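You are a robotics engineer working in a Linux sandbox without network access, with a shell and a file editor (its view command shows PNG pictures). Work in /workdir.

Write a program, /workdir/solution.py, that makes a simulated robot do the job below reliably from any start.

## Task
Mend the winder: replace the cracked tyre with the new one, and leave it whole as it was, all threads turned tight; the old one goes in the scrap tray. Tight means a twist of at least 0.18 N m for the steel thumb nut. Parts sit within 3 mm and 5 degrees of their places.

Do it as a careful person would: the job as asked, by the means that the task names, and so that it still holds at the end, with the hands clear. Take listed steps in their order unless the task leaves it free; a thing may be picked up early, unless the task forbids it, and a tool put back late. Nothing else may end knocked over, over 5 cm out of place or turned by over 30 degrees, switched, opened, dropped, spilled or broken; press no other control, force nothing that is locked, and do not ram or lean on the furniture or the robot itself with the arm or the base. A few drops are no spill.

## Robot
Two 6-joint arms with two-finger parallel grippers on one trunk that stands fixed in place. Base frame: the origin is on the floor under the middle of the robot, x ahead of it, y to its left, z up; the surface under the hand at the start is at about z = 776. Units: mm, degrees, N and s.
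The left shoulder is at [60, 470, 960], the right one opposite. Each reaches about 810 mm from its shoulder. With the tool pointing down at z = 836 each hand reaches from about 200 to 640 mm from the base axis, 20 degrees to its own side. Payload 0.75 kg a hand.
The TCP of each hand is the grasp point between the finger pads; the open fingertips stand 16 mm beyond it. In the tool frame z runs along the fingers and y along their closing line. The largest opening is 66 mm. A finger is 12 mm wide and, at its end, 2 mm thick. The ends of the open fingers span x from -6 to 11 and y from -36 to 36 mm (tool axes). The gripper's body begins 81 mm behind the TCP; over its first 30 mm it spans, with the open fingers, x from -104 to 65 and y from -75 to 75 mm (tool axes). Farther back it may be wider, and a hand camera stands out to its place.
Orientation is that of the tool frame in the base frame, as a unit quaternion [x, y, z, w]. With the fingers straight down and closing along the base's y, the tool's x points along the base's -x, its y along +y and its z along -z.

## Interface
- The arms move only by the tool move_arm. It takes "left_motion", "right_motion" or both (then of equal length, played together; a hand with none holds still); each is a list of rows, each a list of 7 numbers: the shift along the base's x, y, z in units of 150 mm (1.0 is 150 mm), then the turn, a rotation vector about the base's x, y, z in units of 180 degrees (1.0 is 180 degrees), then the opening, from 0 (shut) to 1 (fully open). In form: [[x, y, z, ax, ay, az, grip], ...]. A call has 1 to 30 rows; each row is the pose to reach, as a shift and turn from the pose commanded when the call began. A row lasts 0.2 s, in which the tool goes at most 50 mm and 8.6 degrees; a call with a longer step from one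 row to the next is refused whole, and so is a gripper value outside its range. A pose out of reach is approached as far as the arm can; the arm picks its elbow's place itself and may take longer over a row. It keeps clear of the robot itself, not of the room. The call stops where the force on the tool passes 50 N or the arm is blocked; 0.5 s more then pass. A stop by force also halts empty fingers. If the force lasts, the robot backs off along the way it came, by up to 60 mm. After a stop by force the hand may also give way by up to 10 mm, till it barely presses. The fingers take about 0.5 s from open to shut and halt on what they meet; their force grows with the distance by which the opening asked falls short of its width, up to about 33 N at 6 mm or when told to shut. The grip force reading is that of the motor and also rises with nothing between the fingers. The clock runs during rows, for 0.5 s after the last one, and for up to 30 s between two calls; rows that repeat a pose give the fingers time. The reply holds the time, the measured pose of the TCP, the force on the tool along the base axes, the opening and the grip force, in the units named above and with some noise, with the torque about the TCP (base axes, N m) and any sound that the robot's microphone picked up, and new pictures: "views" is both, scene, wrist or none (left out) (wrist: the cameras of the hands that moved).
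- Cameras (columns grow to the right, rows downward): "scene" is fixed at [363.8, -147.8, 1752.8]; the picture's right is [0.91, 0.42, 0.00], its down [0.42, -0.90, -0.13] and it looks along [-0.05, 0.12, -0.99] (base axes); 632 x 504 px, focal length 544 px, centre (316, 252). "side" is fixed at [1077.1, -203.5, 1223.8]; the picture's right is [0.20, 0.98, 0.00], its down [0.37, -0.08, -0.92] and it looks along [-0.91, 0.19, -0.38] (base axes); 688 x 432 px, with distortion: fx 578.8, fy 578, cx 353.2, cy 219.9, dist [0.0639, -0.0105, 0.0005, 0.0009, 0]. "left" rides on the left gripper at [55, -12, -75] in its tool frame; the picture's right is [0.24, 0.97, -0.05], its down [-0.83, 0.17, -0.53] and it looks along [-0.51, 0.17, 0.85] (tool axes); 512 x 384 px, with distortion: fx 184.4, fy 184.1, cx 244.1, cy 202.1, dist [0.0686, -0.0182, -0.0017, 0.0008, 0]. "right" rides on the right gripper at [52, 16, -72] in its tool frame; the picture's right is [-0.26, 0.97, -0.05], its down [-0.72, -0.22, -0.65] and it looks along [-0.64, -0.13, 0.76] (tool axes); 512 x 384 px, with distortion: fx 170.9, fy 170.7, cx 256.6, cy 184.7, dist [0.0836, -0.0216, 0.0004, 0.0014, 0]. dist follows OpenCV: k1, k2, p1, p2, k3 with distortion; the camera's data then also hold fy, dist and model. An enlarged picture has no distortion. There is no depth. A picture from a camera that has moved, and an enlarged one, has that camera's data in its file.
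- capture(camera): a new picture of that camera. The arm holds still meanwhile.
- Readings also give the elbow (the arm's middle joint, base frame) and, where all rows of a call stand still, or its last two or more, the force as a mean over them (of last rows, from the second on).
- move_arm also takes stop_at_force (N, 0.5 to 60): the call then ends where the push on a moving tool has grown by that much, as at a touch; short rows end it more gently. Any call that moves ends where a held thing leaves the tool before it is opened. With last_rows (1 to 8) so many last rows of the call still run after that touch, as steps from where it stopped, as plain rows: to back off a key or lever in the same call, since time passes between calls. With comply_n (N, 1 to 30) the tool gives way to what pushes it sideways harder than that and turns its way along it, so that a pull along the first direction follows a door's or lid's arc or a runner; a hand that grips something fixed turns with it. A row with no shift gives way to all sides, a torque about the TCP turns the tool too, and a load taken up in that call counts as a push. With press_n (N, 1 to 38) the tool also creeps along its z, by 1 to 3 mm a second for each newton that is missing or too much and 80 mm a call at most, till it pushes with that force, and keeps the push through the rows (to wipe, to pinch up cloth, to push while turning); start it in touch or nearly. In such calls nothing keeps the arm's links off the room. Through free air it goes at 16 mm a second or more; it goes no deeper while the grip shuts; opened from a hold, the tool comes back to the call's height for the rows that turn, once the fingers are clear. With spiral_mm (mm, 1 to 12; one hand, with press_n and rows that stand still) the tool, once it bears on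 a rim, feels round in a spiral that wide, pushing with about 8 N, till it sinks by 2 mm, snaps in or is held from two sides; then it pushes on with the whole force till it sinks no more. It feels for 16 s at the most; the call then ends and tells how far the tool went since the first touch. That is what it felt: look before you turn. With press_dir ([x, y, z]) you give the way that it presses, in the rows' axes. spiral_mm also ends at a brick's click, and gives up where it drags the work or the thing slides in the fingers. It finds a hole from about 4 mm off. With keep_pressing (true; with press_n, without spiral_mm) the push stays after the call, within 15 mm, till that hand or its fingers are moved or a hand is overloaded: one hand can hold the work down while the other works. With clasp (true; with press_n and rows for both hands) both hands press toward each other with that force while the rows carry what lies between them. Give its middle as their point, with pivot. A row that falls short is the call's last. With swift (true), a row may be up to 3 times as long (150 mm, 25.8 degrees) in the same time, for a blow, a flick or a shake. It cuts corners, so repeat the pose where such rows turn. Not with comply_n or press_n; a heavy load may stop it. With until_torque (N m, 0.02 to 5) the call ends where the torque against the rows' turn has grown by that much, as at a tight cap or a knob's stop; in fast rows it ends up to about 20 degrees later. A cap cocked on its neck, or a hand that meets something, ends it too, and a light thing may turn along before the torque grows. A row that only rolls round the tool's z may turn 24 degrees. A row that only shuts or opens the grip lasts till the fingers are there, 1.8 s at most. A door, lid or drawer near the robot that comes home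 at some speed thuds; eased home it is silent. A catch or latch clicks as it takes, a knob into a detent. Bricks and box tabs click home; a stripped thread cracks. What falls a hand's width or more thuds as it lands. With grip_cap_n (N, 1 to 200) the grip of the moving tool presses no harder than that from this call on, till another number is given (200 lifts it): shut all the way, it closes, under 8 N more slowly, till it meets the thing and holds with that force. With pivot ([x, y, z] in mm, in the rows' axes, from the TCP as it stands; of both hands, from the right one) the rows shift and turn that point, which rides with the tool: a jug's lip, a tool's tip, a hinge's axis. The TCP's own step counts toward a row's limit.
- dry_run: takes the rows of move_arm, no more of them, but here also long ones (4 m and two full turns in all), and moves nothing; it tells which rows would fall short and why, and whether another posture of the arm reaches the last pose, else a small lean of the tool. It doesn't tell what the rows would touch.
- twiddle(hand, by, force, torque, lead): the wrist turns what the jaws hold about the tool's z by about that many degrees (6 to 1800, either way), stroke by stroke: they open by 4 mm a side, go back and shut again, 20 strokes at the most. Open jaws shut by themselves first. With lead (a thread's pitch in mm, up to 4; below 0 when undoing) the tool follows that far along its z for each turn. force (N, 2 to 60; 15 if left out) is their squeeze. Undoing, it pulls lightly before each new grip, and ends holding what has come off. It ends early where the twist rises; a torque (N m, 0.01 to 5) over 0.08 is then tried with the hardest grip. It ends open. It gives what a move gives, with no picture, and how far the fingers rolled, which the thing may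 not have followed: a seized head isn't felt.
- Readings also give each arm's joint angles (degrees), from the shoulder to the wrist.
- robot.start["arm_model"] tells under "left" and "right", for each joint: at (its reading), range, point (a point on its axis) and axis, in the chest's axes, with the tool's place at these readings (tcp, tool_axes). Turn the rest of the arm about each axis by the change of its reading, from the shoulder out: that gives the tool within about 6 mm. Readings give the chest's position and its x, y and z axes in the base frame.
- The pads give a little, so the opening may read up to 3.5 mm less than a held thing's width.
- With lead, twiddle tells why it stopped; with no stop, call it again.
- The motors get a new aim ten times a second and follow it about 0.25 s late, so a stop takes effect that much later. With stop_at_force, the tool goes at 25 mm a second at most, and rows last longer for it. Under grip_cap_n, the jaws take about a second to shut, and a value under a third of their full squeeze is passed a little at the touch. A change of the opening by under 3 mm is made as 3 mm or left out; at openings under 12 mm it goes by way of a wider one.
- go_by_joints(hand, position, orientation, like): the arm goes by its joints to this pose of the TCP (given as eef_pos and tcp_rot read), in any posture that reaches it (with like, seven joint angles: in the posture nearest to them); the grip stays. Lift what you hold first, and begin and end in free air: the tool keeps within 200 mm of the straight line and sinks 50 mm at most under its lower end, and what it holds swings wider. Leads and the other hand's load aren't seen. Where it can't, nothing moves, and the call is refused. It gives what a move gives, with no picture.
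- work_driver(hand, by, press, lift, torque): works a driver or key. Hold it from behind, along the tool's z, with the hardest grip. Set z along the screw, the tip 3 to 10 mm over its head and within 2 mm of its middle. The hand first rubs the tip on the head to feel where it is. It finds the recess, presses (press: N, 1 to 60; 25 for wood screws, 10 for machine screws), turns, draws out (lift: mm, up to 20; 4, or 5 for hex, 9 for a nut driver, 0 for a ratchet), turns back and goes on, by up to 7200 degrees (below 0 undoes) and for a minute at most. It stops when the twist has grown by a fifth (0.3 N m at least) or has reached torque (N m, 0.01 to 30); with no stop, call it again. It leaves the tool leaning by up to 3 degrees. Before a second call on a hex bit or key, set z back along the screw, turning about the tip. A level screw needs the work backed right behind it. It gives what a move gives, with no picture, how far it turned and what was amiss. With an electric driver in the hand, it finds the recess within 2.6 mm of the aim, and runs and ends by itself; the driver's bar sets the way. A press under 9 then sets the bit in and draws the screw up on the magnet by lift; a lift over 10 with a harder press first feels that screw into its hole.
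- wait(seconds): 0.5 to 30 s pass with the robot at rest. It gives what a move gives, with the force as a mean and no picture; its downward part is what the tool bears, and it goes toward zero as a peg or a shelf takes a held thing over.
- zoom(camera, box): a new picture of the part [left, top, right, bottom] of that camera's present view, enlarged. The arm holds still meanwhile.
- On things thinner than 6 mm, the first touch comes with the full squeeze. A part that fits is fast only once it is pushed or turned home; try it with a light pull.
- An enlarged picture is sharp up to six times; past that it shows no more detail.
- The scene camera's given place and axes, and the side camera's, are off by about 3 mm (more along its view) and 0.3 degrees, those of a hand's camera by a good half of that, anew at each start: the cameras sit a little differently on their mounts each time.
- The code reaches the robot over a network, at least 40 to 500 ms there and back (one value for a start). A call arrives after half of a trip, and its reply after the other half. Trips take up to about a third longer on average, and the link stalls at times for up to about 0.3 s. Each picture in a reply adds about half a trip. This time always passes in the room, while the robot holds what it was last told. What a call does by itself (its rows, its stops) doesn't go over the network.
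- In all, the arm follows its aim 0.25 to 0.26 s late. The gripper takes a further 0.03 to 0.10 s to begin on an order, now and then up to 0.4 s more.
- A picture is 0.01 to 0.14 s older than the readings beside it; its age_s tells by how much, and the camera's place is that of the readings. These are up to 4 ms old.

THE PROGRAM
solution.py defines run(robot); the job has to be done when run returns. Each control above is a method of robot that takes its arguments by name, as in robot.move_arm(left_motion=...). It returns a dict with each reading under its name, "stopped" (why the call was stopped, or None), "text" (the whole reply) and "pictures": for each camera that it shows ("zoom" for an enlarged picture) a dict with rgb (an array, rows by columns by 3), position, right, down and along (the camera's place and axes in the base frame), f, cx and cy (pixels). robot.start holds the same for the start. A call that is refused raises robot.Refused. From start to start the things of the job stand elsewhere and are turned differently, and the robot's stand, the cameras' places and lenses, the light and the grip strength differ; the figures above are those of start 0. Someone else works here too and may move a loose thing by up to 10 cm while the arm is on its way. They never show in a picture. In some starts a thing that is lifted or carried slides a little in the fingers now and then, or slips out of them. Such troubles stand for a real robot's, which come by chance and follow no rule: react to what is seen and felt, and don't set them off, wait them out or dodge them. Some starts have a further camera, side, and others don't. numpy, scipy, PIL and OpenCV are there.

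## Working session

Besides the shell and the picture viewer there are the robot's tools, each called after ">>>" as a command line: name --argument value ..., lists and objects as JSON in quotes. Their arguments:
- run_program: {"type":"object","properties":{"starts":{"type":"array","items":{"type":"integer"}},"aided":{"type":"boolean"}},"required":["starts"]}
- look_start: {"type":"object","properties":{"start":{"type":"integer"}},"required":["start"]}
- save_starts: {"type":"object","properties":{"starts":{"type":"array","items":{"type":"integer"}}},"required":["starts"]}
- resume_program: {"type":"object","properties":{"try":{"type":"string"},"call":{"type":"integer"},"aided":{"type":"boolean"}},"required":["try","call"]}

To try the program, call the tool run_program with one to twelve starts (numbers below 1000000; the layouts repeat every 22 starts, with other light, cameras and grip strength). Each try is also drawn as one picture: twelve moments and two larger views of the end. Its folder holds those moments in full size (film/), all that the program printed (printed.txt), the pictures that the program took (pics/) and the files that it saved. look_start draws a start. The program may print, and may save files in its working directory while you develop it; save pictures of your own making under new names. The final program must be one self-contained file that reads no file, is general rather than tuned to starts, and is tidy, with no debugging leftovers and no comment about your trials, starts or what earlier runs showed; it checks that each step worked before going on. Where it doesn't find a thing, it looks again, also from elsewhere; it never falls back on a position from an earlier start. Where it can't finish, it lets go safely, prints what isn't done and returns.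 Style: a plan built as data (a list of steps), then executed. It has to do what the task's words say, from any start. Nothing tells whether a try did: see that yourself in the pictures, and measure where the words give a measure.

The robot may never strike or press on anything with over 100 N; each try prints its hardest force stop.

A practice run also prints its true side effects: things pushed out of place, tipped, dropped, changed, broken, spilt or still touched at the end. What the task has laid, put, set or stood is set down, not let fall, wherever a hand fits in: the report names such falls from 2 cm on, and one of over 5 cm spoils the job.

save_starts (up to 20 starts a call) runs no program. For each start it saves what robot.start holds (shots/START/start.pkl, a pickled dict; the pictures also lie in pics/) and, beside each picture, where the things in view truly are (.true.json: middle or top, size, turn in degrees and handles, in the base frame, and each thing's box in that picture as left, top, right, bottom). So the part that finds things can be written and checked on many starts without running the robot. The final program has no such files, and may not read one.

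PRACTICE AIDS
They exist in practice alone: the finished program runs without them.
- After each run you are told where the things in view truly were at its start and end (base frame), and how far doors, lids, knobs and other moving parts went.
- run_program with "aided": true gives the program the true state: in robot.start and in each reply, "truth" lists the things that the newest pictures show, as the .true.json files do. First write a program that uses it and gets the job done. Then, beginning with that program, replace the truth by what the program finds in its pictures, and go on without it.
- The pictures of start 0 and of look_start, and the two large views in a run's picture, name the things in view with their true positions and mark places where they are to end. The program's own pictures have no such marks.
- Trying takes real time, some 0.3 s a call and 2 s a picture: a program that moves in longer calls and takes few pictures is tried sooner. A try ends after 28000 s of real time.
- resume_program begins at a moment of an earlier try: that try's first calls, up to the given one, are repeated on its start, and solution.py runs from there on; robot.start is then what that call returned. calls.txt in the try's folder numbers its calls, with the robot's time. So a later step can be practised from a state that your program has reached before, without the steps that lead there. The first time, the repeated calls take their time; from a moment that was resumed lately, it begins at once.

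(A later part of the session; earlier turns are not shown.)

View /workdir/m.png

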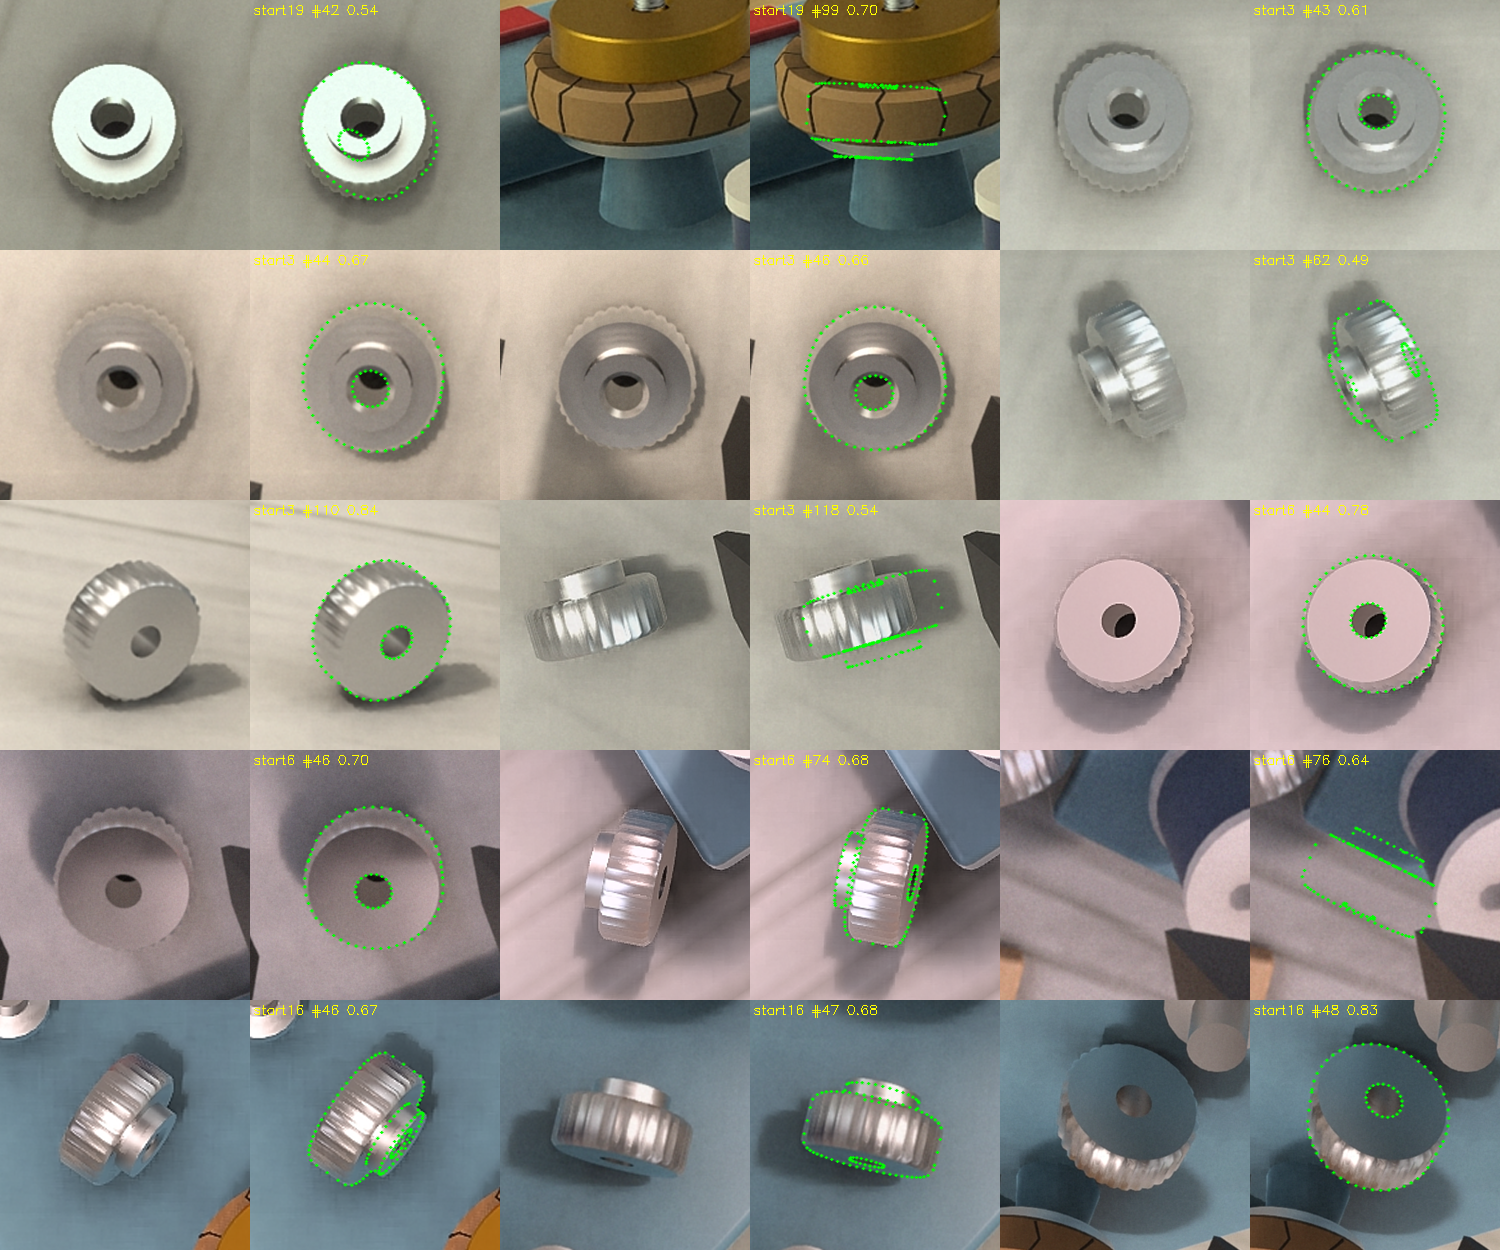

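```bash
cd /workdir && ls && wc -l src/*.py && cat build.sh && cat src/00_head.py src/10_geom.py src/20_fit.py src/25_shapes.py
```

```text
build.sh
dev
m.png
mont.py
old
pics
runs
shots
show.py
solution.py
src
start0
   56 src/00_head.py
   66 src/10_geom.py
  281 src/20_fit.py
   97 src/25_shapes.py
   95 src/28_chart.py
   72 src/30_chain.py
  273 src/35_arm.py
  283 src/40_bench.py
  495 src/50_job.py
 1718 total
#!/bin/bash
# build.sh [final] | [STOP_AT] [resume-run step]
cd /workdir
if [ "$1" = final ]; then cat src/*.py > solution.py; else
{ cat src/*.py; echo "STOP_AT=${1:-99}"; if [ -n "$2" ]; then echo "RESUME=('$2',$3)"; grep "^== $3 " runs/$2/trace.txt >&2; else echo "RESUME=None"; fi; cat dev/rec.py $EXTRA; } > solution.py; fi
python3 -c "exec(open('solution.py').read())"
"""Mend the bobbin winder: swap its cracked tyre for the new one and tighten the thumb nut again.

Things are found by fitting their outlines to pictures. The winder doubles as the hands' spirit
level: each sight of it corrects the tilt and height that an arm's motors report.
Units are mm, degrees, N and N m; poses are 4 x 4 matrices in the base frame.
"""
import itertools
from collections import namedtuple
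from functools import lru_cache, partial

import cv2
import numpy as np
from numpy.linalg import inv, norm
from scipy import ndimage
from scipy.spatial import ConvexHull
from scipy.spatial.transform import Rotation

UP = np.array([0.0, 0.0, 1.0])
LEFT = np.array([0.0, 1.0, 0.0])
DOWN = np.diag([-1.0, 1.0, -1.0])

# Pictures
OPPONENT = np.array([[1 / 3, 1, 1], [1 / 3, 0, -1], [1 / 3, -1, 0]], np.float32)
ANY, BLUE, RED, BLACK = (0, 0, 0), (0, 1, 0), (0, 0, -1), (1, 0, 0)
EDGE_SLOPE = 0.02
NARROW = (5, 4, 3, 2, 2, 1.5)
WIDE = (14, 11, 9, 7) + NARROW
SURE = 0.6                  # share of an outline that must lie on edges

# Hand
FINGERTIP = 16.0
PAD_MIDDLE = 3.5            # the pads' middle lies this far off the wrist's axis
ON_AXIS = 1.0               # the least offset at which they still hold a part
WIDE_OPEN = 66.0
LEANS = range(-36, 45, 4)   # at these the hand's body stays clear of the table
ROLLS = range(-160, 161, 8)
DETOUR = 150.0              # awkwardness at which a part is rather laid by and taken anew
HOPELESS = 1600.0
FRICTION_DOWN = 6.0         # what the joints' friction adds to the force reading
FRICTION_UP = 9.0

# Work
TABLE_GUESS = 776.0
ALOFT = 104.0               # height of the TCP over the table at which a load clears the winder
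TRAY_HALF = np.array([65.0, 56.0])
SPOOL = (-82.4, 21.1)
HUB_TOP = 46.0
STUD_TOP = 64.8
PITCH = 0.8
TIGHT = 0.18

Fit = namedtuple("Fit", "pose support weakest count")


class Setback(Exception):
    """A step went wrong in a way that another attempt may put right."""


# ---------------------------------------------------------------- poses

def turn(axis, degrees):
    return cv2.Rodrigues(np.asarray(axis, float) * np.radians(degrees))[0]


def rotvec(R):
    """The rotation vector of a matrix, in degrees."""
    return Rotation.from_matrix(R).as_rotvec(degrees=True)


def pose(position=(0, 0, 0), R=None):
    T = np.eye(4)
    T[:3, 3] = position
    if R is not None:
        T[:3, :3] = R
    return T


def apply(T, points):
    return np.asarray(points, float) @ T[:3, :3].T + T[:3, 3]


def unit(v):
    v = np.asarray(v, float)
    return v / np.maximum(norm(v, axis=-1, keepdims=True), 1e-9)


def wrap(degrees):
    return (degrees + 180.0) % 360.0 - 180.0


def heading(v):
    return np.degrees(np.arctan2(v[1], v[0]))


def cross(a, b):
    return np.array([a[1] * b[2] - a[2] * b[1], a[2] * b[0] - a[0] * b[2], a[0] * b[1] - a[1] * b[0]])


def swing(a, b):
    """The shortest rotation that takes direction a to direction b."""
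    return turn(unit(cross(a, b)), angle(a, b))


def angle(a, b):
    return np.degrees(np.arctan2(norm(cross(a, b)), np.dot(a, b)))


def difference(goal, now):
    """The shift and turn from one pose to another."""
    return np.r_[goal[:3, 3] - now[:3, 3], rotvec(goal[:3, :3] @ now[:3, :3].T)]


def displaced(T, change):
    return pose(T[:3, 3] + change[:3], turn(change[3:], 1) @ T[:3, :3])


def raised(T, height):
    return pose(height * UP) @ T


def sized(T, factor):
    return T @ np.diag([factor, factor, factor, 1.0])


# ---------------------------------------------------------------- pictures and outline fitting

class View:
    """A picture with its camera, and the bodies (solid, pose) that screen part of it."""

    def __init__(self, picture, screens=()):
        self.rgb = np.asarray(picture["rgb"])
        self.size = np.array(self.rgb.shape[1::-1])
        self.eye = np.array(picture["position"], float)
        axes = np.array([picture["right"], picture["down"], picture["along"]], float).T
        self.R = Rotation.from_matrix(axes).as_matrix()
        self.f = np.array([picture["f"], picture.get("fy", picture["f"])], float)
        self.centre = np.array([picture["cx"], picture["cy"]], float) - 0.5
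        self.dist = np.array(picture.get("dist", np.zeros(5)), float)
        self.screens = list(screens)
        self.smooth = cv2.GaussianBlur(self.rgb.astype(np.float32), (0, 0), 0.8)

    def project(self, points):
        c = (np.asarray(points, float) - self.eye) @ self.R
        depth = np.maximum(c[..., 2], 1e-3)
        x, y = c[..., 0] / depth, c[..., 1] / depth
        k1, k2, p1, p2, k3 = self.dist
        r2 = np.minimum(x * x + y * y, 3.0)
        gain = 1 + r2 * (k1 + r2 * (k2 + r2 * k3))
        bend = 2 * np.clip(p1 * y + p2 * x, -0.1, 0.1)
        uv = np.stack([x * (gain + bend) + p2 * r2, y * (gain + bend) + p1 * r2], -1)
        return uv * self.f + self.centre

    def inside(self, uv, margin=3):
        return np.all((uv > margin) & (uv < self.size - 1 - margin), axis=-1)

    def shows(self, points):
        shown = self.inside(self.project(points))
        for solid, where in self.screens:
            shown[shown] = ~solid.hides(apply(inv(where), points[shown]), apply(inv(where), self.eye))
        return shown

    def pixels_per_mm(self, point):
        return self.f[0] / max((point - self.eye) @ self.R[:, 2], 1.0)

    def sample(self, uv):
        uv = np.clip(uv, -1e4, 1e4).astype(np.float32)
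        return cv2.remap(self.smooth, uv[..., 0], uv[..., 1], cv2.INTER_LINEAR,
                         borderMode=cv2.BORDER_REPLICATE)


def log_colour(rgb):
    """Brightness, warmth and redness on a log scale, where light and colour cast only add a constant."""
    return np.log(np.asarray(rgb, np.float32) + 20) @ OPPONENT


class Solid:
    """A convex body, perhaps with a bore.

    Its edges are rows of point, tangent and two face normals. Its contrast, where known, is
    the change of log colour on leaving it across its outline.
    """
    bore = 0.0
    rounding = 0.0
    creases = False
    contrast = ANY

    def flanks(self, eye):
        return np.zeros((0, 3)), np.zeros((0, 3))

    def outline(self, eye):
        """Points and tangents of the edges that show from the eye."""
        point, tangent, a, b = np.moveaxis(self.edges, 1, 0)
        sight = unit(eye - point)
        facing_a, facing_b = (a * sight).sum(1) > 0, (b * sight).sum(1) > 0
        rim = facing_a != facing_b
        out = unit(np.cross(tangent, sight))
        flip = np.where((out * (a + b)).sum(1) < 0, -1.0, 1.0)[:, None]
        out, tangent = out * flip, tangent * flip
        point = point + self.rounding * (np.where(rim[:, None], out, unit(a + b)) - a - b)
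        keep = rim | (facing_a & facing_b & self.creases)
        flank, along = self.flanks(eye)
        return np.vstack([point[keep], flank]), np.vstack([tangent[keep], along])

    def hides(self, points, eye):
        way = eye - points
        room = self.offsets - 0.15 - 0.45 * self.rounding - points @ self.normals.T
        rate = way @ self.normals.T
        at = room / np.where(np.abs(rate) < 1e-9, 1e-9, rate)
        enter = np.where(rate <= -1e-9, at, 0).max(1).clip(0)
        leave = np.where(rate > -1e-9, at, 1).min(1).clip(max=1)
        hit = enter < leave
        if self.bore:
            ends = [norm((points + t[:, None] * way)[:, :2] - self.at, axis=1) for t in (enter, leave)]
            hit &= np.maximum(*ends) > self.bore + 0.15 + 0.45 * self.rounding
        return hit


class Drum(Solid):
    """An upright cylinder or ring."""

    def __init__(self, radius, foot, top, at=(0, 0), bore=0.0, rounding=0.0, creases=False, contrast=ANY):
        self.radius, self.foot, self.top, self.at = radius, foot, top, np.array(at, float)
        self.bore, self.rounding, self.creases, self.contrast = bore, rounding, creases, contrast
        edges = []
        for r, side in [(radius, 1)] + [(bore, -1)] * (bore > 0):
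            out = circle(int(12 + 3 * r))
            for z, face in ((top, UP), (foot, -UP)):
                edges.append(np.stack([out * r + [*at, z], np.cross(UP, out), out * side, out * 0 + face], 1))
        self.edges = np.vstack(edges)
        out = circle(40)
        self.normals = np.vstack([out, UP, -UP])
        self.offsets = np.r_[radius + out[:, :2] @ self.at, top, -foot]

    def flanks(self, eye):
        towards = eye[:2] - self.at
        if norm(towards) < 1.2 * self.radius:
            return super().flanks(eye)
        spread = np.degrees(np.arccos(self.radius / norm(towards)))
        heights = np.arange(self.foot + self.rounding + 1, self.top - self.rounding, 2.5)
        points = [turn(UP, heading(towards) + s * spread)[:, 0] * self.radius + [*self.at, z]
                  for s in (-1, 1) for z in heights]
        return np.reshape(points, (-1, 3)), np.repeat([-UP, UP], len(heights), axis=0)


class Block(Solid):
    def __init__(self, low, high, rounding=0.0, pitch=3.0, contrast=ANY):
        self.rounding, self.contrast = rounding, contrast
        self.low, self.high = np.array(low, float), np.array(high, float)
        axes, edges = np.eye(3), []
        for i, s, t in itertools.product(range(3), (-1, 1), (-1, 1)):
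            j, k = (i + 1) % 3, (i + 2) % 3
            for along in np.arange(low[i] + rounding + 1, high[i] - rounding - 0.5, pitch):
                point = np.where(s * axes[j] + t * axes[k] > 0, self.high, self.low)
                point[i] = along
                edges.append([point, axes[i], s * axes[j], t * axes[k]])
        self.edges = np.array(edges)
        self.normals = np.vstack([axes, -axes])
        self.offsets = np.r_[self.high, -self.low]


class Hull(Solid):
    """A body without an outline: it only hides things or stands in their way."""
    edges = np.zeros((0, 4, 3))

    def __init__(self, corners):
        planes = ConvexHull(corners).equations
        self.normals, self.offsets = planes[:, :3], -planes[:, 3]

    def distance(self, points):
        return (points @ self.normals.T - self.offsets).max(1).min()


class Taper(Hull):
    """The body between two polygons, of which the first is its free end."""

    def __init__(self, end, root, contrast):
        end, root = np.array(end, float), np.array(root, float)
        super().__init__(np.vstack([end, root]))
        self.contrast = contrast
        sides = unit(np.cross(np.roll(root, -1, 0) - root, root - end))
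        sides *= np.sign(((root - root.mean(0)) * sides).sum(1))[:, None]
        cap = unit(end.mean(0) - root.mean(0))
        lines = [(end[i], root[i], sides[i - 1], sides[i]) for i in range(len(end))]
        lines += [(end[i - 1], end[i], sides[i - 1], cap) for i in range(len(end))]
        self.edges = np.array([[p + d * unit(q - p), unit(q - p), a, b]
                               for p, q, a, b in lines for d in np.arange(0.8, norm(q - p) - 0.5, 0.8)])


def circle(count):
    a = np.arange(count) * 2 * np.pi / count
    return np.stack([np.cos(a), np.sin(a), 0 * a], 1)


def visible_outline(view, solids, T):
    """The outline points of a body at pose T that the view shows: points, tangents, solid numbers."""
    eye = apply(inv(T), view.eye)
    parts = [solid.outline(eye) for solid in solids]
    points, tangents = (np.vstack([part[i] for part in parts]) for i in (0, 1))
    owner = np.concatenate([np.full(len(part[0]), i) for i, part in enumerate(parts)])
    keep = view.shows(apply(T, points))
    for solid in solids:
        keep &= ~solid.hides(points, eye)
    return points[keep], tangents[keep], owner[keep]


def in_picture(view, T, points, tangents):
    """Pixels of outline points, and the outline's outward normals there."""
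    uv = view.project(apply(T, points))
    along = unit(view.project(apply(T, points + 0.2 * tangents)) - uv)
    return uv, along[:, ::-1] * [-1, 1]


def edge_offsets(view, uv, normals, contrasts, reach):
    """For each outline pixel the way along its normal to the likeliest edge, and that edge's weight."""
    steps = np.arange(-int(2 * reach) - 3, int(2 * reach) + 4)
    line = uv[:, None] + steps[None, :, None] * normals[:, None]
    beside = (normals[:, ::-1] * [1, -1])[:, None]
    profile = sum(view.sample(line + k * beside) for k in (-1.2, 0, 1.2)) / 3
    level = ndimage.maximum_filter1d(profile, 9, axis=1) + ndimage.minimum_filter1d(profile, 9, axis=1) + 40
    change = (profile[:, 2:] - profile[:, :-2]) / level[:, 1:-1] @ OPPONENT
    slope = np.where(contrasts.any(1)[:, None], np.einsum("psk,pk->ps", change, contrasts).clip(0),
                     norm(change, axis=2))
    before, here, after = slope[:, :-2], slope[:, 1:-1], slope[:, 2:]
    steps = steps[2:-2]
    weight = here ** 2 / (here ** 2 + EDGE_SLOPE ** 2) * ((here >= before) & (here > after))
    best = np.argmax(weight * here ** 0.3 * np.exp(-0.5 * (steps / reach) ** 2), axis=1)
    pick = np.arange(len(uv)), best
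    bulge = np.maximum(2 * here[pick] - before[pick] - after[pick], 1e-6)
    return steps[best] + np.clip((after[pick] - before[pick]) / (2 * bulge), -0.5, 0.5), weight[pick]


def edge_directions(colour, faint):
    """Cosine and sine of twice the slope's direction, fading out where the slope is faint."""
    gx, gy = (cv2.Sobel(colour, cv2.CV_32F, *order, scale=1 / 8) for order in ((1, 0), (0, 1)))
    xx, xy, yy = (gx * gx).sum(2), (gx * gy).sum(2), (gy * gy).sum(2)
    return np.dstack([xx - yy, 2 * xy]) / (xx + yy + faint ** 2)[..., None]


def likely_shifts(view, solids, T, radius, count):
    """Poses, shifted across the view by up to the radius, where the outline lies best on edges."""
    points, tangents, _ = visible_outline(view, solids, T)
    if len(points) < 12:
        return [T]
    every = max(1, len(points) // 300)
    uv, normals = in_picture(view, T, points[::every], tangents[::every])
    scale = view.pixels_per_mm(apply(T, points.mean(0)))
    step = max(1.0, radius * scale / 22)
    colour = cv2.GaussianBlur(log_colour(view.smooth), (0, 0), 0.4 * step)
    fields = cv2.GaussianBlur(edge_directions(colour, EDGE_SLOPE), (0, 0), 0.7 * step + 0.5)
    span = np.arange(-radius * scale, radius * scale + 0.1, step)
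    shifts = np.stack(np.meshgrid(span, span), -1)
    spots = (uv[:, None] + shifts.reshape(1, -1, 2)).astype(np.float32)
    found = cv2.remap(fields, spots[..., 0], spots[..., 1], cv2.INTER_LINEAR)
    wanted = np.stack([normals[:, 0] ** 2 - normals[:, 1] ** 2, 2 * normals[:, 0] * normals[:, 1]], 1)
    score = np.einsum("psk,pk->s", found, wanted).reshape(shifts.shape[:2])
    peaks = score == ndimage.maximum_filter(score, 5)
    best = shifts[peaks][np.argsort(-score[peaks])[:count]]
    return [pose(view.R[:, :2] @ shift / scale) @ T for shift in best]


def refine(view, solids, T, freedom, reaches):
    """Move a body's pose until its outline lies on the picture's edges.

    freedom holds the spreads that the pose is allowed: three shifts in mm along the body's
    axes, three turns in degrees about them, and its size in percent. The fit's support is the
    share of the outline that has found edges; weakest is the same for its worst side.
    """
    freedom, moved = np.maximum(freedom, 1e-4), np.zeros(7)
    contrasts = np.array([solid.contrast for solid in solids], float)

    def changed(d):
        return T @ pose(d[:3], turn(d[3:6], 1) * (1 + d[6] / 100))

    for reach in reaches:
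        points, tangents, owner = visible_outline(view, solids, T)
        if len(points) < 12:
            return Fit(T, 0.0, 0.0, 0)
        uv, normals = in_picture(view, T, points, tangents)
        offset, weight = edge_offsets(view, uv, normals, contrasts[owner], reach)
        J = np.stack([((view.project(apply(changed(0.01 * e), points)) - uv) * normals).sum(1) / 0.01
                      for e in np.eye(7)], 1)
        d = np.zeros(7)
        for spread in (1.0, 0.6, 0.4, 0.4):
            w = weight / (1 + ((offset - J @ d) / (spread * reach)) ** 2) ** 2 / reach ** 2
            d = np.linalg.solve((J.T * w) @ J + np.diag(freedom ** -2.0),
                                (J.T * w) @ offset - moved / freedom ** 2)
        T, moved = changed(d), moved + d
    good = weight * np.exp(-0.5 * ((offset - J @ d) / 1.2) ** 2)
    sides = normals @ circle(12)[:, :2].T > 0.7
    return Fit(T, good.mean(), np.min((good @ sides + 0.5) / (sides.sum(0) + 1)), len(points))


def fit(view, solids, T, freedom, search=0.0, tries=3):
    """The best fit of a body to a view, from a guess that may be off by the search radius."""
    fits = [refine(view, solids, T, freedom, NARROW)]
    if search:
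        fits += [refine(view, solids, guess, freedom, reaches)
                 for guess in likely_shifts(view, solids, T, search, tries) for reaches in (NARROW, WIDE)]
    return max(fits, key=lambda f: f.support)


def merit(found):
    return (found.support + found.weakest / 2) * (found.count > 40)


# ---------------------------------------------------------------- shapes
# Nominal sizes in mm; the common size factor is measured. The winder's frame stands on the table
# under the spindle, with x towards the motor. A part's frame is in the middle of its underside.

def winder_body():
    return [Block((-102.4, -47.8, 0), (79.4, 47.8, 16.4), rounding=3.6, contrast=BLUE),
            Block((22.8, -30.8, 5), (74.6, 30.8, 33), rounding=8, pitch=6),
            Block((53.6, -9.45, 33), (64.9, 9.45, 34.7), rounding=0.3, pitch=1.5, contrast=RED),
            Drum(3.85, 33, 45.7, (27.85, 0), creases=True),
            Drum(13.4, 51.1, 54.6, SPOOL),
            Drum(12.2, 19.9, 51.1, SPOOL, creases=True),
            Drum(13.4, 16.4, 19.9, SPOOL),
            Drum(7.6, 30.7, 31.7, (-78.6, -27))]


def spindle_shape():
    return [Drum(18.1, 33.4, 37.5, rounding=0.3), Drum(13.75, 34, 46, rounding=1.3),
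            Drum(2.55, 40, 64.8, rounding=1.8)]


def tyre_shape(contrast):
    return [Drum(23.05, 0.1, 10.5, bore=14.3, rounding=1.9, contrast=contrast)]


def disc_shape():
    return [Drum(18, 0, 8.7, bore=3.5, rounding=0.6, creases=True)]


def nut_shape():
    return [Drum(12.5, 3, 13.2, rounding=1.8), Drum(3.25, 13.1, 13.3), Drum(7, 0, 3, bore=3.25, creases=True)]


def can(radius, foot, top):
    return Hull(np.vstack([circle(20) * radius + z * UP for z in (foot, top)]))


def finger_shape(opening):
    sections = [(18, 6, 4), (-30, 17, 23), (-60, 22, 32), (-85, 22, 32)]
    return [Hull([(x * half, side * (opening / 2 + y), z)
                  for z, half, thickness in sections for x in (-1, 1) for y in (-2, thickness)])
            for side in (-1, 1)]


def fingertip_shape(opening):
    def section(side, back, front, inner, outer, z):
        return [(x, side * (opening / 2 + y), z)
                for x, y in ((back, inner), (front, inner), (front, outer), (back, outer))]
    return [Taper(section(side, -1.3, 8.55, 0.1, 1.9, FINGERTIP), section(side, -10.2, 14.0, 2.45, 12.7, -10), BLACK)
            for side in (-1, 1)]


def hand_shape(shut, opening):
    """The room that the hand takes up while its fingers go from one width to another."""
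    sections = [(FINGERTIP, -1.5, 8.7, 2), (-10, -10.5, 14, 13), (-50, -20, 22, 32), (-81, -22, 22, 32)]
    fingers = [Hull([(x, side * y, z) for z, back, front, thickness in sections
                     for x in (back, front) for y in (shut / 2, opening / 2 + thickness)]) for side in (-1, 1)]
    body = Hull(list(itertools.product((-110, 65), (-75, 75), (-81, -200))))
    camera = Hull(list(itertools.product((35, 75), (-35, 35), (-58, -90))))
    return fingers + [body, camera]


class Part:
    """A loose part, and what is known of where it is. It is gripped by the first drum of its shape."""

    def __init__(self, name, shape, tint, seat, entry, mounted=True):
        rim = shape[0]
        self.name, self.shape, self.tint = name, shape, np.array(tint)
        self.radius, self.height, self.thickness = rim.radius, rim.top, rim.top - rim.foot
        self.middle = UP * (rim.top + rim.foot) / 2
        self.reversible = len(shape) == 1
        self.seat, self.entry = seat, entry     # its underside's level when home, and where it meets its guide
        self.level = seat if mounted else None  # its present level on the spindle
        self.pose = None                        # where it lies when it is off the spindle

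    def cover(self, level=0.0, margin=0.0):
        return can(self.radius + 1 + margin, level - margin, level + self.height + 0.5 + margin)

    def rise(self, R):
        """How high its middle is over its lowest point when it is turned so."""
        return max(drum.radius * norm(R[:2, 2]) + (self.middle[2] - z) * R[2, 2]
                   for drum in self.shape for z in (drum.foot, drum.top))

    def centred(self, point, R):
        return pose(point, R) @ pose(-self.middle)

    def ways_to_lie(self):
        tilts = (0, 30, 60, 90) if self.reversible else (0, 35, 65, 90, 115, 145, 180)
        return [turn(axis, tilt) for tilt in tilts for axis in circle(int(1 + 11 * np.sin(np.radians(tilt))))]


def parts_list():
    return [Part("thumb nut", nut_shape(), (-0.15, -0.05, 0.0), 56.1, STUD_TOP),
            Part("clamp disc", disc_shape(), (-0.45, 0.85, 0.25), 47.9, STUD_TOP),
            Part("cracked tyre", tyre_shape(ANY), (-0.5, 0.5, 0.22), 37.3, HUB_TOP),
            Part("new tyre", tyre_shape(BLACK), (-1.0, 0.0, 0.03), 37.3, HUB_TOP, mounted=False)]
```

```bash
cd /workdir && cat src/28_chart.py src/30_chain.py src/35_arm.py
```

```text
# ---------------------------------------------------------------- the table seen from above

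class Chart:
    """A view redrawn from straight above at one height. Its colours are relative to the table's."""
    CELL = 2.0

    def __init__(self, view, height):
        x, y = np.meshgrid(np.arange(180, 760, self.CELL), np.arange(-560, 560, self.CELL), indexing="ij")
        self.points = np.dstack([x, y, np.full(x.shape, height)])
        self.seen = view.shows(self.points.reshape(-1, 3)).reshape(x.shape)
        colour = log_colour(view.sample(view.project(self.points)))
        middle = self.seen & (np.abs(x - 490) < 140) & (np.abs(y) < 330)
        samples = colour[middle if middle.sum() > 500 else np.ones_like(middle)]
        self.table = np.median(samples[samples[:, 0] > np.median(samples[:, 0]) - 0.15], axis=0)
        self.colour = colour - self.table

    def stencil(self, radius):
        """Cell offsets in mm, as complex numbers, for a kernel of this radius."""
        span = np.arange(-int(radius / self.CELL), int(radius / self.CELL) + 1) * self.CELL
        return span[:, None] + 1j * span

    def peaks(self, score, count):
        top = (score == ndimage.maximum_filter(score, 11)) & (score > 0) & self.seen
        return list(self.points[top][np.argsort(-score[top])[:count]])

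    def oblong(self, shade, half):
        """The pose of the oblong of this half size that the shaded cells fill best, and how well they do."""
        weights, fits = ((np.clip(shade, 0, 1) - 0.5) * self.seen).astype(np.float32), []
        for yaw in range(0, 180, 4):
            cells = self.stencil(norm(half) + 14) * np.exp(-1j * np.radians(yaw))
            beyond = np.maximum(np.abs(cells.real) - half[0], np.abs(cells.imag) - half[1])
            inner, border = np.clip(-beyond / 8, 0, 1), np.clip(beyond / 8, 0, 1) * (beyond < 14)
            kernel = inner / inner.sum() - border / border.sum()
            scores = cv2.filter2D(weights, -1, kernel)
            fits.append((scores.max(), yaw, scores.argmax(), kernel))
        score, yaw, cell, kernel = max(fits)
        in_view = cv2.filter2D(self.seen / 2, -1, np.abs(kernel)).flat[cell]
        return pose(self.points.reshape(-1, 3)[cell], turn(UP, yaw)), score / max(in_view, 0.25)

    def winder_guesses(self):
        """The two poses of the winder that suit the best blue oblong of its size."""
        plate = winder_body()[0]
        blue = -(self.colour[..., 1] + self.colour[..., 2] + 0.1) / 0.25
        place = self.oblong(blue, (plate.high - plate.low)[:2] / 2)[0]
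        return [place @ pose(R=turn(UP, more)) @ pose(-(plate.high + plate.low) / 2) for more in (0, 180)]

    def tray(self):
        """The pose of the red tray, or None."""
        place, score = self.oblong((self.colour[..., 2] - 0.26) / 0.2, TRAY_HALF)
        return place if score > SURE + 0.1 else None

    def rounds(self, radius, tint, count):
        """The likeliest places of a round thing of this radius and colour."""
        cells = self.stencil(radius + 5)
        rim = np.exp(-0.5 * ((np.abs(cells) - radius) / 1.8) ** 2)
        wanted = rim / rim.sum() * np.exp(2j * np.angle(cells))
        across, slant = cv2.split(edge_directions(self.colour, 0.04) * self.seen[..., None])
        roundness = cv2.filter2D(slant, -1, wanted.imag) - cv2.filter2D(across, -1, wanted.real)
        face = (np.abs(cells) > 0.6 * radius) & (np.abs(cells) < 0.92 * radius)
        return self.peaks(roundness * likeness(cv2.filter2D(self.colour, -1, face / face.sum()), tint), count)

    def news(self, earlier, radius, tint, count):
        """The likeliest places of a thing of this radius and colour that an earlier chart doesn't show."""
        bounds = [limit(earlier.colour, (3, 3, 1)) for limit in (ndimage.minimum_filter, ndimage.maximum_filter)]
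        change = norm((self.colour - np.clip(self.colour, *bounds)) / (0.15, 0.15, 0.1), axis=2)
        score = np.minimum(change, 1) ** 2 * (0.3 + likeness(self.colour, tint)) * self.seen
        return self.peaks(cv2.GaussianBlur(score, (0, 0), 0.55 * radius / self.CELL) - 0.08, count)

    def clutter(self):
        """The cells whose colour isn't the table's."""
        return self.seen & np.any(np.abs(cv2.blur(self.colour, (3, 3))) > (0.6, 0.13, 0.09), axis=2)

    def room(self, near):
        """Each cell's distance from clutter and from the edges of the table that bears the given point."""
        def distances(free):
            return ndimage.distance_transform_edt(np.pad(free, 1))[1:-1, 1:-1] * self.CELL

        edges = norm(edge_directions(cv2.GaussianBlur(self.colour, (0, 0), 1.2), 0.035), axis=2)
        bare = self.seen & ~self.clutter()
        patches = ndimage.label(distances(bare & (edges < 0.5)) > 10)[0]
        offset = self.points - near
        behind = (norm(offset, axis=2) < 180) & (offset[..., 0] > 0.3 * np.abs(offset[..., 1]))
        cells = np.argwhere(np.isin(patches, patches[behind & (patches > 0)]) | behind)
        top = cv2.fillConvexPoly(np.zeros(bare.shape, np.uint8), cv2.convexHull(cells[:, ::-1]), 1)
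        return distances(bare & (edges < 0.8) & (top > 0))

    def wood(self):
        """The places that have the colour of the spare tyre's board."""
        return self.points[self.seen & (self.colour[..., 1] > 0.16) & (self.colour[..., 0] > -0.55)]


def likeness(colour, tint):
    return np.exp(-0.5 * (((colour - tint) / (0.5, 0.3, 0.2)) ** 2).sum(-1))


# ---------------------------------------------------------------- arms

class Chain:
    """An arm's kinematics, in the frame of its readings. Angles are in degrees."""
    JOINTS = [0, 1, 3, 4, 5, 6]
    WEIGHTS = np.array([1, 1, 1, 5, 5, 5.0])

    def __init__(self, start, side):
        model = start["arm_model"][side]
        chest = pose(start["chest position"], np.array(start["chest axes"], float).T)
        self.at = np.array(model["at"], float)[self.JOINTS]
        self.range = np.array(model["range"], float)[self.JOINTS]
        self.points = apply(chest, np.array(model["point"])[self.JOINTS])
        self.axes = unit(np.array(model["axis"], float)[self.JOINTS] @ chest[:3, :3].T)
        tool_axes = Rotation.from_matrix(np.array(model["tool_axes"], float).T).as_matrix()
        self.tool = chest @ pose(model["tcp"], tool_axes)
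        self.shoulder = self.points[1]
        self.stretch = norm(self.points[2] - self.shoulder) + norm(self.points[4] - self.points[2])
        self.roll_sense = np.sign(self.axes[5] @ self.tool[:3, 2])
        self.hand = norm(self.tool[:3, 3] - self.points[4])

    def forward(self, q):
        """The tool's pose and its Jacobian."""
        T, axes, points = np.eye(4), [], []
        for axis, point, degrees in zip(self.axes, self.points, q - self.at):
            axes.append(T[:3, :3] @ axis)
            points.append(apply(T, point))
            R = turn(axis, degrees)
            T = T @ pose(point - R @ point, R)
        T = T @ self.tool
        return T, np.vstack([np.radians(np.cross(axes, T[:3, 3] - points)).T, np.transpose(axes)])

    def inverse(self, T, q):
        q = np.array(q, float)
        for _ in range(40):
            now, J = self.forward(q)
            error = difference(T, now) * self.WEIGHTS
            if norm(error) < 0.005:
                break
            J = J * self.WEIGHTS[:, None]
            step = np.linalg.solve(J.T @ J + 1e-3 * np.eye(6), J.T @ error)
            q += step * min(1.0, 15 / np.abs(step).max())
        return q

    def small_step(self, q, change, stiffness, damping):
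        """The joints' moves for a small change of pose; a low stiffness lets the tool's turn give way."""
        weights = np.repeat([1.0, stiffness], 3)
        J = self.forward(q)[1] * weights[:, None]
        return np.linalg.solve(J.T @ J + np.diag(np.ones(6) * damping) ** 2, J.T @ (change * weights))

    def spare_reach(self, T):
        return self.stretch - norm(apply(T, (0, 0, -self.hand)) - self.shoulder)

    def wrist_angles(self, T):
        """Roughly how far this pose twists the forearm, bends the wrist and rolls it."""
        way = apply(T, (0, 0, -self.hand)) - self.shoulder
        level = unit((-way[1], way[0], 0))
        forearm = turn(level, np.degrees(np.arccos(min(norm(way) / self.stretch, 1)))) @ way
        hinge = cross(forearm, T[:3, 2])
        return angle(level, hinge), angle(forearm, T[:3, 2]), angle(hinge, T[:3, 1])

    def within_reach(self, T):
        """The pose, leaning outwards about the fingertips as far as the arm's length demands."""
        tips = pose(apply(T, (0, 0, FINGERTIP)))
        lean = tips @ pose(R=turn(unit(np.cross(tips[:3, 3] - self.shoulder, UP)), 0.25)) @ inv(tips)
        for _ in range(200):
            if self.spare_reach(T) > 5:
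                break
            T = lean @ T
        return T


class Arm:
    """One arm. Its public poses are true poses: the readings with their measured error taken out."""
    ROW_UNITS = np.array([150, 150, 150, 180, 180, 180.0])
    STIFFNESS = np.array([1.25, 3.0, 3.5, 0.3, 0.6, 0.2])   # N m for each degree that a command leads
    SHOULDER = 1

    def __init__(self, robot, side):
        self.robot, self.side = robot, side
        self.chain = Chain(robot.start, side)
        self.reply = robot.start
        self.aim = self.read                # the pose last commanded
        self.aim_known = False
        self.opening = WIDE_OPEN
        self.bias = np.zeros(6)             # how far the friction bands lie off the usual ones
        self.error = np.zeros(6)
        self.idle_twists = [0.04]
        self.load, self.hold = None, None   # the part in the fingers, and the tool's pose in its frame
        self.parked = self.calibrated = False
        self.lens = robot.start["pictures"][side]
        axes = np.array([self.lens[name] for name in ("right", "down", "along")]).T
        self.mount = inv(self.read) @ pose(self.lens["position"], axes)

    # Readings

    def reading(self, name):
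        return np.array(self.reply[f"{self.side}_{name}"], float)

    @property
    def read(self):
        return pose(self.reading("eef_pos"), Rotation.from_quat(self.reading("tcp_rot")).as_matrix())

    @property
    def joints(self):
        q = self.reading("joint angles")[Chain.JOINTS]
        return q + self.chain.small_step(q, difference(self.read, self.chain.forward(q)[0]), 1.5, 0.7)

    @property
    def width(self):
        return float(self.reading("grip_width"))

    def twist(self, sense=1):
        """The torque against a clockwise roll, or the other way, beyond the wrist's own friction."""
        return -sense * self.reading("torque") @ self.read[:3, 2] - np.mean(self.idle_twists)

    @property
    def tool(self):
        return displaced(self.read, self.error_at(self.read))

    @property
    def load_pose(self):
        return self.tool @ inv(self.hold)

    def bearing(self, point):
        return heading(point[:2] - self.chain.shoulder[:2])

    def radius(self, point):
        return norm(point[..., :2] - self.chain.shoulder[:2], axis=-1)

    def error_at(self, T):
        """The readings' error swings round with the arm's first joint."""
        return (self.error.reshape(2, 3) @ turn(UP, self.bearing(T[:3, 3])).T).ravel()

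    def learn(self, true_pose):
        swung = turn(UP, self.bearing(true_pose[:3, 3]))
        self.error = (difference(true_pose, self.read).reshape(2, 3) @ swung).ravel()

    def over(self, place, hold, roll=0.0):
        """The tool's pose with this hold on an upright part; at roll 0 its camera is on the shoulder's side."""
        point = place[:3, 3]
        return pose(point, turn(UP, self.bearing(point) + roll + 90 - heading(hold[:, 1]))) @ hold

    # Camera

    def look(self, point=None, radius=None):
        """The hand camera's view; given a point and a radius there, enlarged on that."""
        return self.mounted(photograph(self.robot, self.side, self.mounted(self.lens), point, radius))

    def mounted(self, picture):
        place = dict(zip(("right", "down", "along", "position"), (self.tool @ self.mount)[:3].T))
        return View({**picture, **place}, [(finger, self.tool) for finger in finger_shape(self.width)])

    def calibrate_camera(self):
        """Correct the camera's place on the hand by where it sees the fingertips."""
        shifts = []
        for opening in (62, 36):
            self.set_grip(opening)
            view = self.look(apply(self.tool, (3, 0, 8)), 15 + opening / 2)
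            view.screens = []
            tips = fit(view, fingertip_shape(self.width), self.tool, (2, 2, 2.5, 0, 0, 0, 0), search=5, tries=1)
            if tips.support > SURE:
                shifts.append(apply(inv(self.tool), tips.pose[:3, 3]))
        if shifts:
            self.mount = pose(-np.mean(shifts, axis=0)) @ self.mount

    # Commands

    def band(self, q):
        """The least and the greatest lead of the command over the joints that their friction bears."""
        reach = self.radius(apply(self.chain.forward(q)[0], (0, 0, -150)))
        return self.bias + [[-0.15, -0.0054 * reach - 0.05, -0.62, -0.14, -0.07, -0.22],
                            [0.15, -0.0017 * reach + 0.61, -0.18, 0.14, 0.17, 0.22]]

    def lead_for(self, before, after, lead):
        """The command's lead that takes the joints from before to after, through their friction."""
        low, high = self.band(after)
        return np.select([after - before > 0.04, after - before < -0.04], [high, low], lead)

    def note_bias(self, moved):
        q = self.joints
        off = self.chain.inverse(self.aim, q) - q - self.lead_for(q - moved, q, 0)
        self.bias += (np.abs(moved) > [0.15, 0.5, 0.15, 0.15, 0.15, 0.15]) * np.clip(off / 2, -0.3, 0.3)

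    def take_reply(self, reply, aim):
        self.reply, self.aim, self.parked = reply, aim, False
        if reply["stopped"]:
            self.aim, self.aim_known = self.read, False
        if self.load and self.width < self.load.radius:
            part, self.load = self.load, None
            part.pose = part.level = None
            self.set_grip(part.radius)
            raise Setback(f"the {part.name} slipped out of the fingers")

    def send(self, changes, **options):
        """Run rows that are changes of the present aim."""
        rows = [[*map(float, change / self.ROW_UNITS), self.opening / WIDE_OPEN] for change in changes]
        reply = self.robot.move_arm(**{f"{self.side}_motion": rows}, **options)
        self.take_reply(reply, displaced(self.aim, changes[-1]))

    def play(self, aims, **options):
        aims = in_short_steps(self.aim, aims)
        for first in range(0, len(aims), 16):
            self.send([difference(aim, self.aim) for aim in aims[first:first + 16]], **options)
            if self.reply["stopped"]:
                raise Setback(f"the {self.side} arm was {self.reply['stopped']}")

    def jump(self, command):
        """In free air, command these joint angles outright. The robot's aim is then known exactly."""
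        aim = self.chain.forward(command)[0]
        try:
            reply = self.robot.go_by_joints(
                hand=self.side, position=aim[:3, 3].tolist(), like=np.insert(command, 2, 0).tolist(),
                orientation=Rotation.from_matrix(aim[:3, :3]).as_quat().tolist())
        except self.robot.Refused:
            self.play([aim])
        else:
            self.aim_known = True
            self.take_reply(reply, aim)

    def anchor(self):
        if not self.aim_known:
            self.jump(self.joints + self.band(self.joints).mean(0))

        self.opening = float(np.clip(opening, 0, WIDE_OPEN))
        self.play([self.aim] * 2)

    # Moves in free air

    def travel(self, *goals, step=25.0):
        """Go along straight lines through the goals, with the wrist rolling the way that its range allows."""
        self.anchor()
        self.bias = np.zeros(6)
        here, q = self.read, self.joints
        before, lead, aims = q, self.band(q).mean(0), []
        for goal in goals:
            goal = self.chain.within_reach(displaced(goal, -self.error_at(goal)))
            roll = self.chain.roll_sense * (wrap(self.chain.inverse(goal, q)[5]) - q[5])
            way = difference(goal @ pose(R=turn(UP, -roll)), here)
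            count = int(max(norm(way[:3]) / step, (norm(way[3:]) + abs(roll)) / 7.5)) + 1
            for share in np.arange(1, count + 1) / count:
                before, q = q, self.chain.inverse(displaced(here, way * share) @ pose(R=turn(UP, roll * share)), q)
                lead = self.lead_for(before, q, lead)
                aims.append(self.chain.forward(q + lead)[0])
            here = goal
        self.play(aims)

    def nudge(self, change):
        """A small move. The stiff shoulder joint rests if the others can do it."""
        q = self.joints
        move = self.chain.small_step(q, change, 0.5, [0.01, 100, 0.01, 0.01, 0.01, 0.01])
        if norm(self.chain.forward(q)[1] @ move - change) > 0.9 or norm(change[:3]) > 20:
            move = self.chain.inverse(displaced(self.read, change), q) - q
        self.jump(q + move + self.lead_for(q, q + move, self.band(q).mean(0)))
        moved = self.joints - q
        self.note_bias(moved)
        self.bias += ((np.abs(move) > 0.04) & (np.abs(moved) < 0.3 * np.abs(move))) * np.clip(move / 2, -0.3, 0.3)

    def settle(self, goal, across=0.7, height=1.2):
        """Nudge the fingertips to within these distances of the goal, as far as friction allows."""
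        goal, tips = self.chain.within_reach(displaced(goal, -self.error_at(goal))), pose((0, 0, FINGERTIP))
        for slack in np.linspace(1, 2, 10):
            miss = difference(goal @ tips, self.read @ tips) / slack
            if norm(miss[:2]) < across and abs(miss[2]) < height and norm(miss[3:]) < 1.2:
                break
            self.nudge(difference(goal, self.read))

    def roll_to(self, roll):
        """Roll the free wrist, and note what torque that takes."""
        self.anchor()
        way = -roll - self.chain.roll_sense * self.joints[5]
        self.roll(way)
        if abs(way) > 30:
            self.idle_twists.append(-np.sign(way) * self.reading("torque") @ self.read[:3, 2])

    # Moves in touch

    def roll(self, degrees, step=22.0, **options):
        """Turn about the wrist's axis, clockwise from above if positive. Returns how far it went."""
        start, count = self.joints[5], int(abs(degrees) / step) + 1
        self.send([np.r_[0, 0, 0, self.aim[:3, 2] * degrees * (i + 1) / count] for i in range(count)], **options)
        return self.chain.roll_sense * (self.joints[5] - start)

    def wring(self, degrees):
        """Turn about the middle of the pads, where the grip is firmest."""
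        count, middle = int(abs(degrees) / 5) + 1, pose((PAD_MIDDLE, 0, 0))
        self.play([self.aim @ middle @ pose(R=turn(UP, degrees * (i + 1) / count)) @ inv(middle)
                   for i in range(count)])

    def creep(self, goal, force, steer=5.0):
        """Feel straight down or up to the goal, steering over the first stretch.

        Ends early where the way is barred with that force. Returns the height still to go.
        """
        start, tips = self.tool[2, 3], pose((0, 0, FINGERTIP))
        sense = np.sign(goal[2, 3] - start)
        limit = force + (FRICTION_UP if sense > 0 else FRICTION_DOWN)
        for _ in range(int(abs(goal[2, 3] - start) / 2) + 14):
            q, height = self.joints, self.tool[2, 3]
            miss = difference(goal @ tips, self.tool @ tips)
            if sense * miss[2] < 0.5:
                break
            change = np.r_[0.6 * miss[:2] * (abs(height - start) < steer), 2.2 * sense, 0, 0, 0]
            command = self.chain.inverse(self.aim, q)
            low, high = (q + self.band(q))[:, self.SHOULDER]
            edge = (-np.inf, low + 0.25) if sense > 0 else (high - 0.25, np.inf)
            command[self.SHOULDER] = np.clip(command[self.SHOULDER], *edge)
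            self.play([self.chain.forward(command + self.chain.small_step(q, change, 1.0, 0.3))[0]])
            barred = -sense * self.reading("ft_force")[2] - limit
            if barred > 8 or barred > 0 and abs(self.tool[2, 3] - height) < 1.0:
                break
        return sense * (goal[2, 3] - self.tool[2, 3])

    def bear(self, force):
        """Bear down with this force, and push no other way."""
        q = self.joints
        levers = np.degrees(self.chain.forward(q)[1][2]) / 1000
        lead = self.lead_for(q, q - levers * (force > 0), self.band(q).mean(0)) - force * levers / self.STIFFNESS
        way = difference(self.chain.forward(q + lead)[0], self.aim)
        self.play([displaced(self.aim, way * share) for share in (0.5, 0.8, 1.0)])


def in_short_steps(start, aims):
    """The same poses, with more between them where a step is too long for one row."""
    steps = []
    for aim in aims:
        way = difference(aim, start)
        count = int(max(norm(way[:3]) / 48, norm(way[3:]) / 8.3)) + 1
        steps += [displaced(start, way * (i + 1) / count) for i in range(count)]
        start = aim
    return steps


def photograph(robot, camera, view, point, radius):
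    """A new picture from a camera; given a point, enlarged on that radius round it."""
    if point is None:
        return robot.capture(camera=camera)["pictures"][camera]
    half = np.clip(radius * view.pixels_per_mm(point), view.size[1] / 12, view.size[1] / 2.4)
    half = half * view.size / view.size[1]
    middle = np.clip(view.project(point), half, view.size - half)
    box = [int(v) for v in (*(middle - half), *(middle + half))]
    return robot.zoom(camera=camera, box=box)["pictures"]["zoom"]
```

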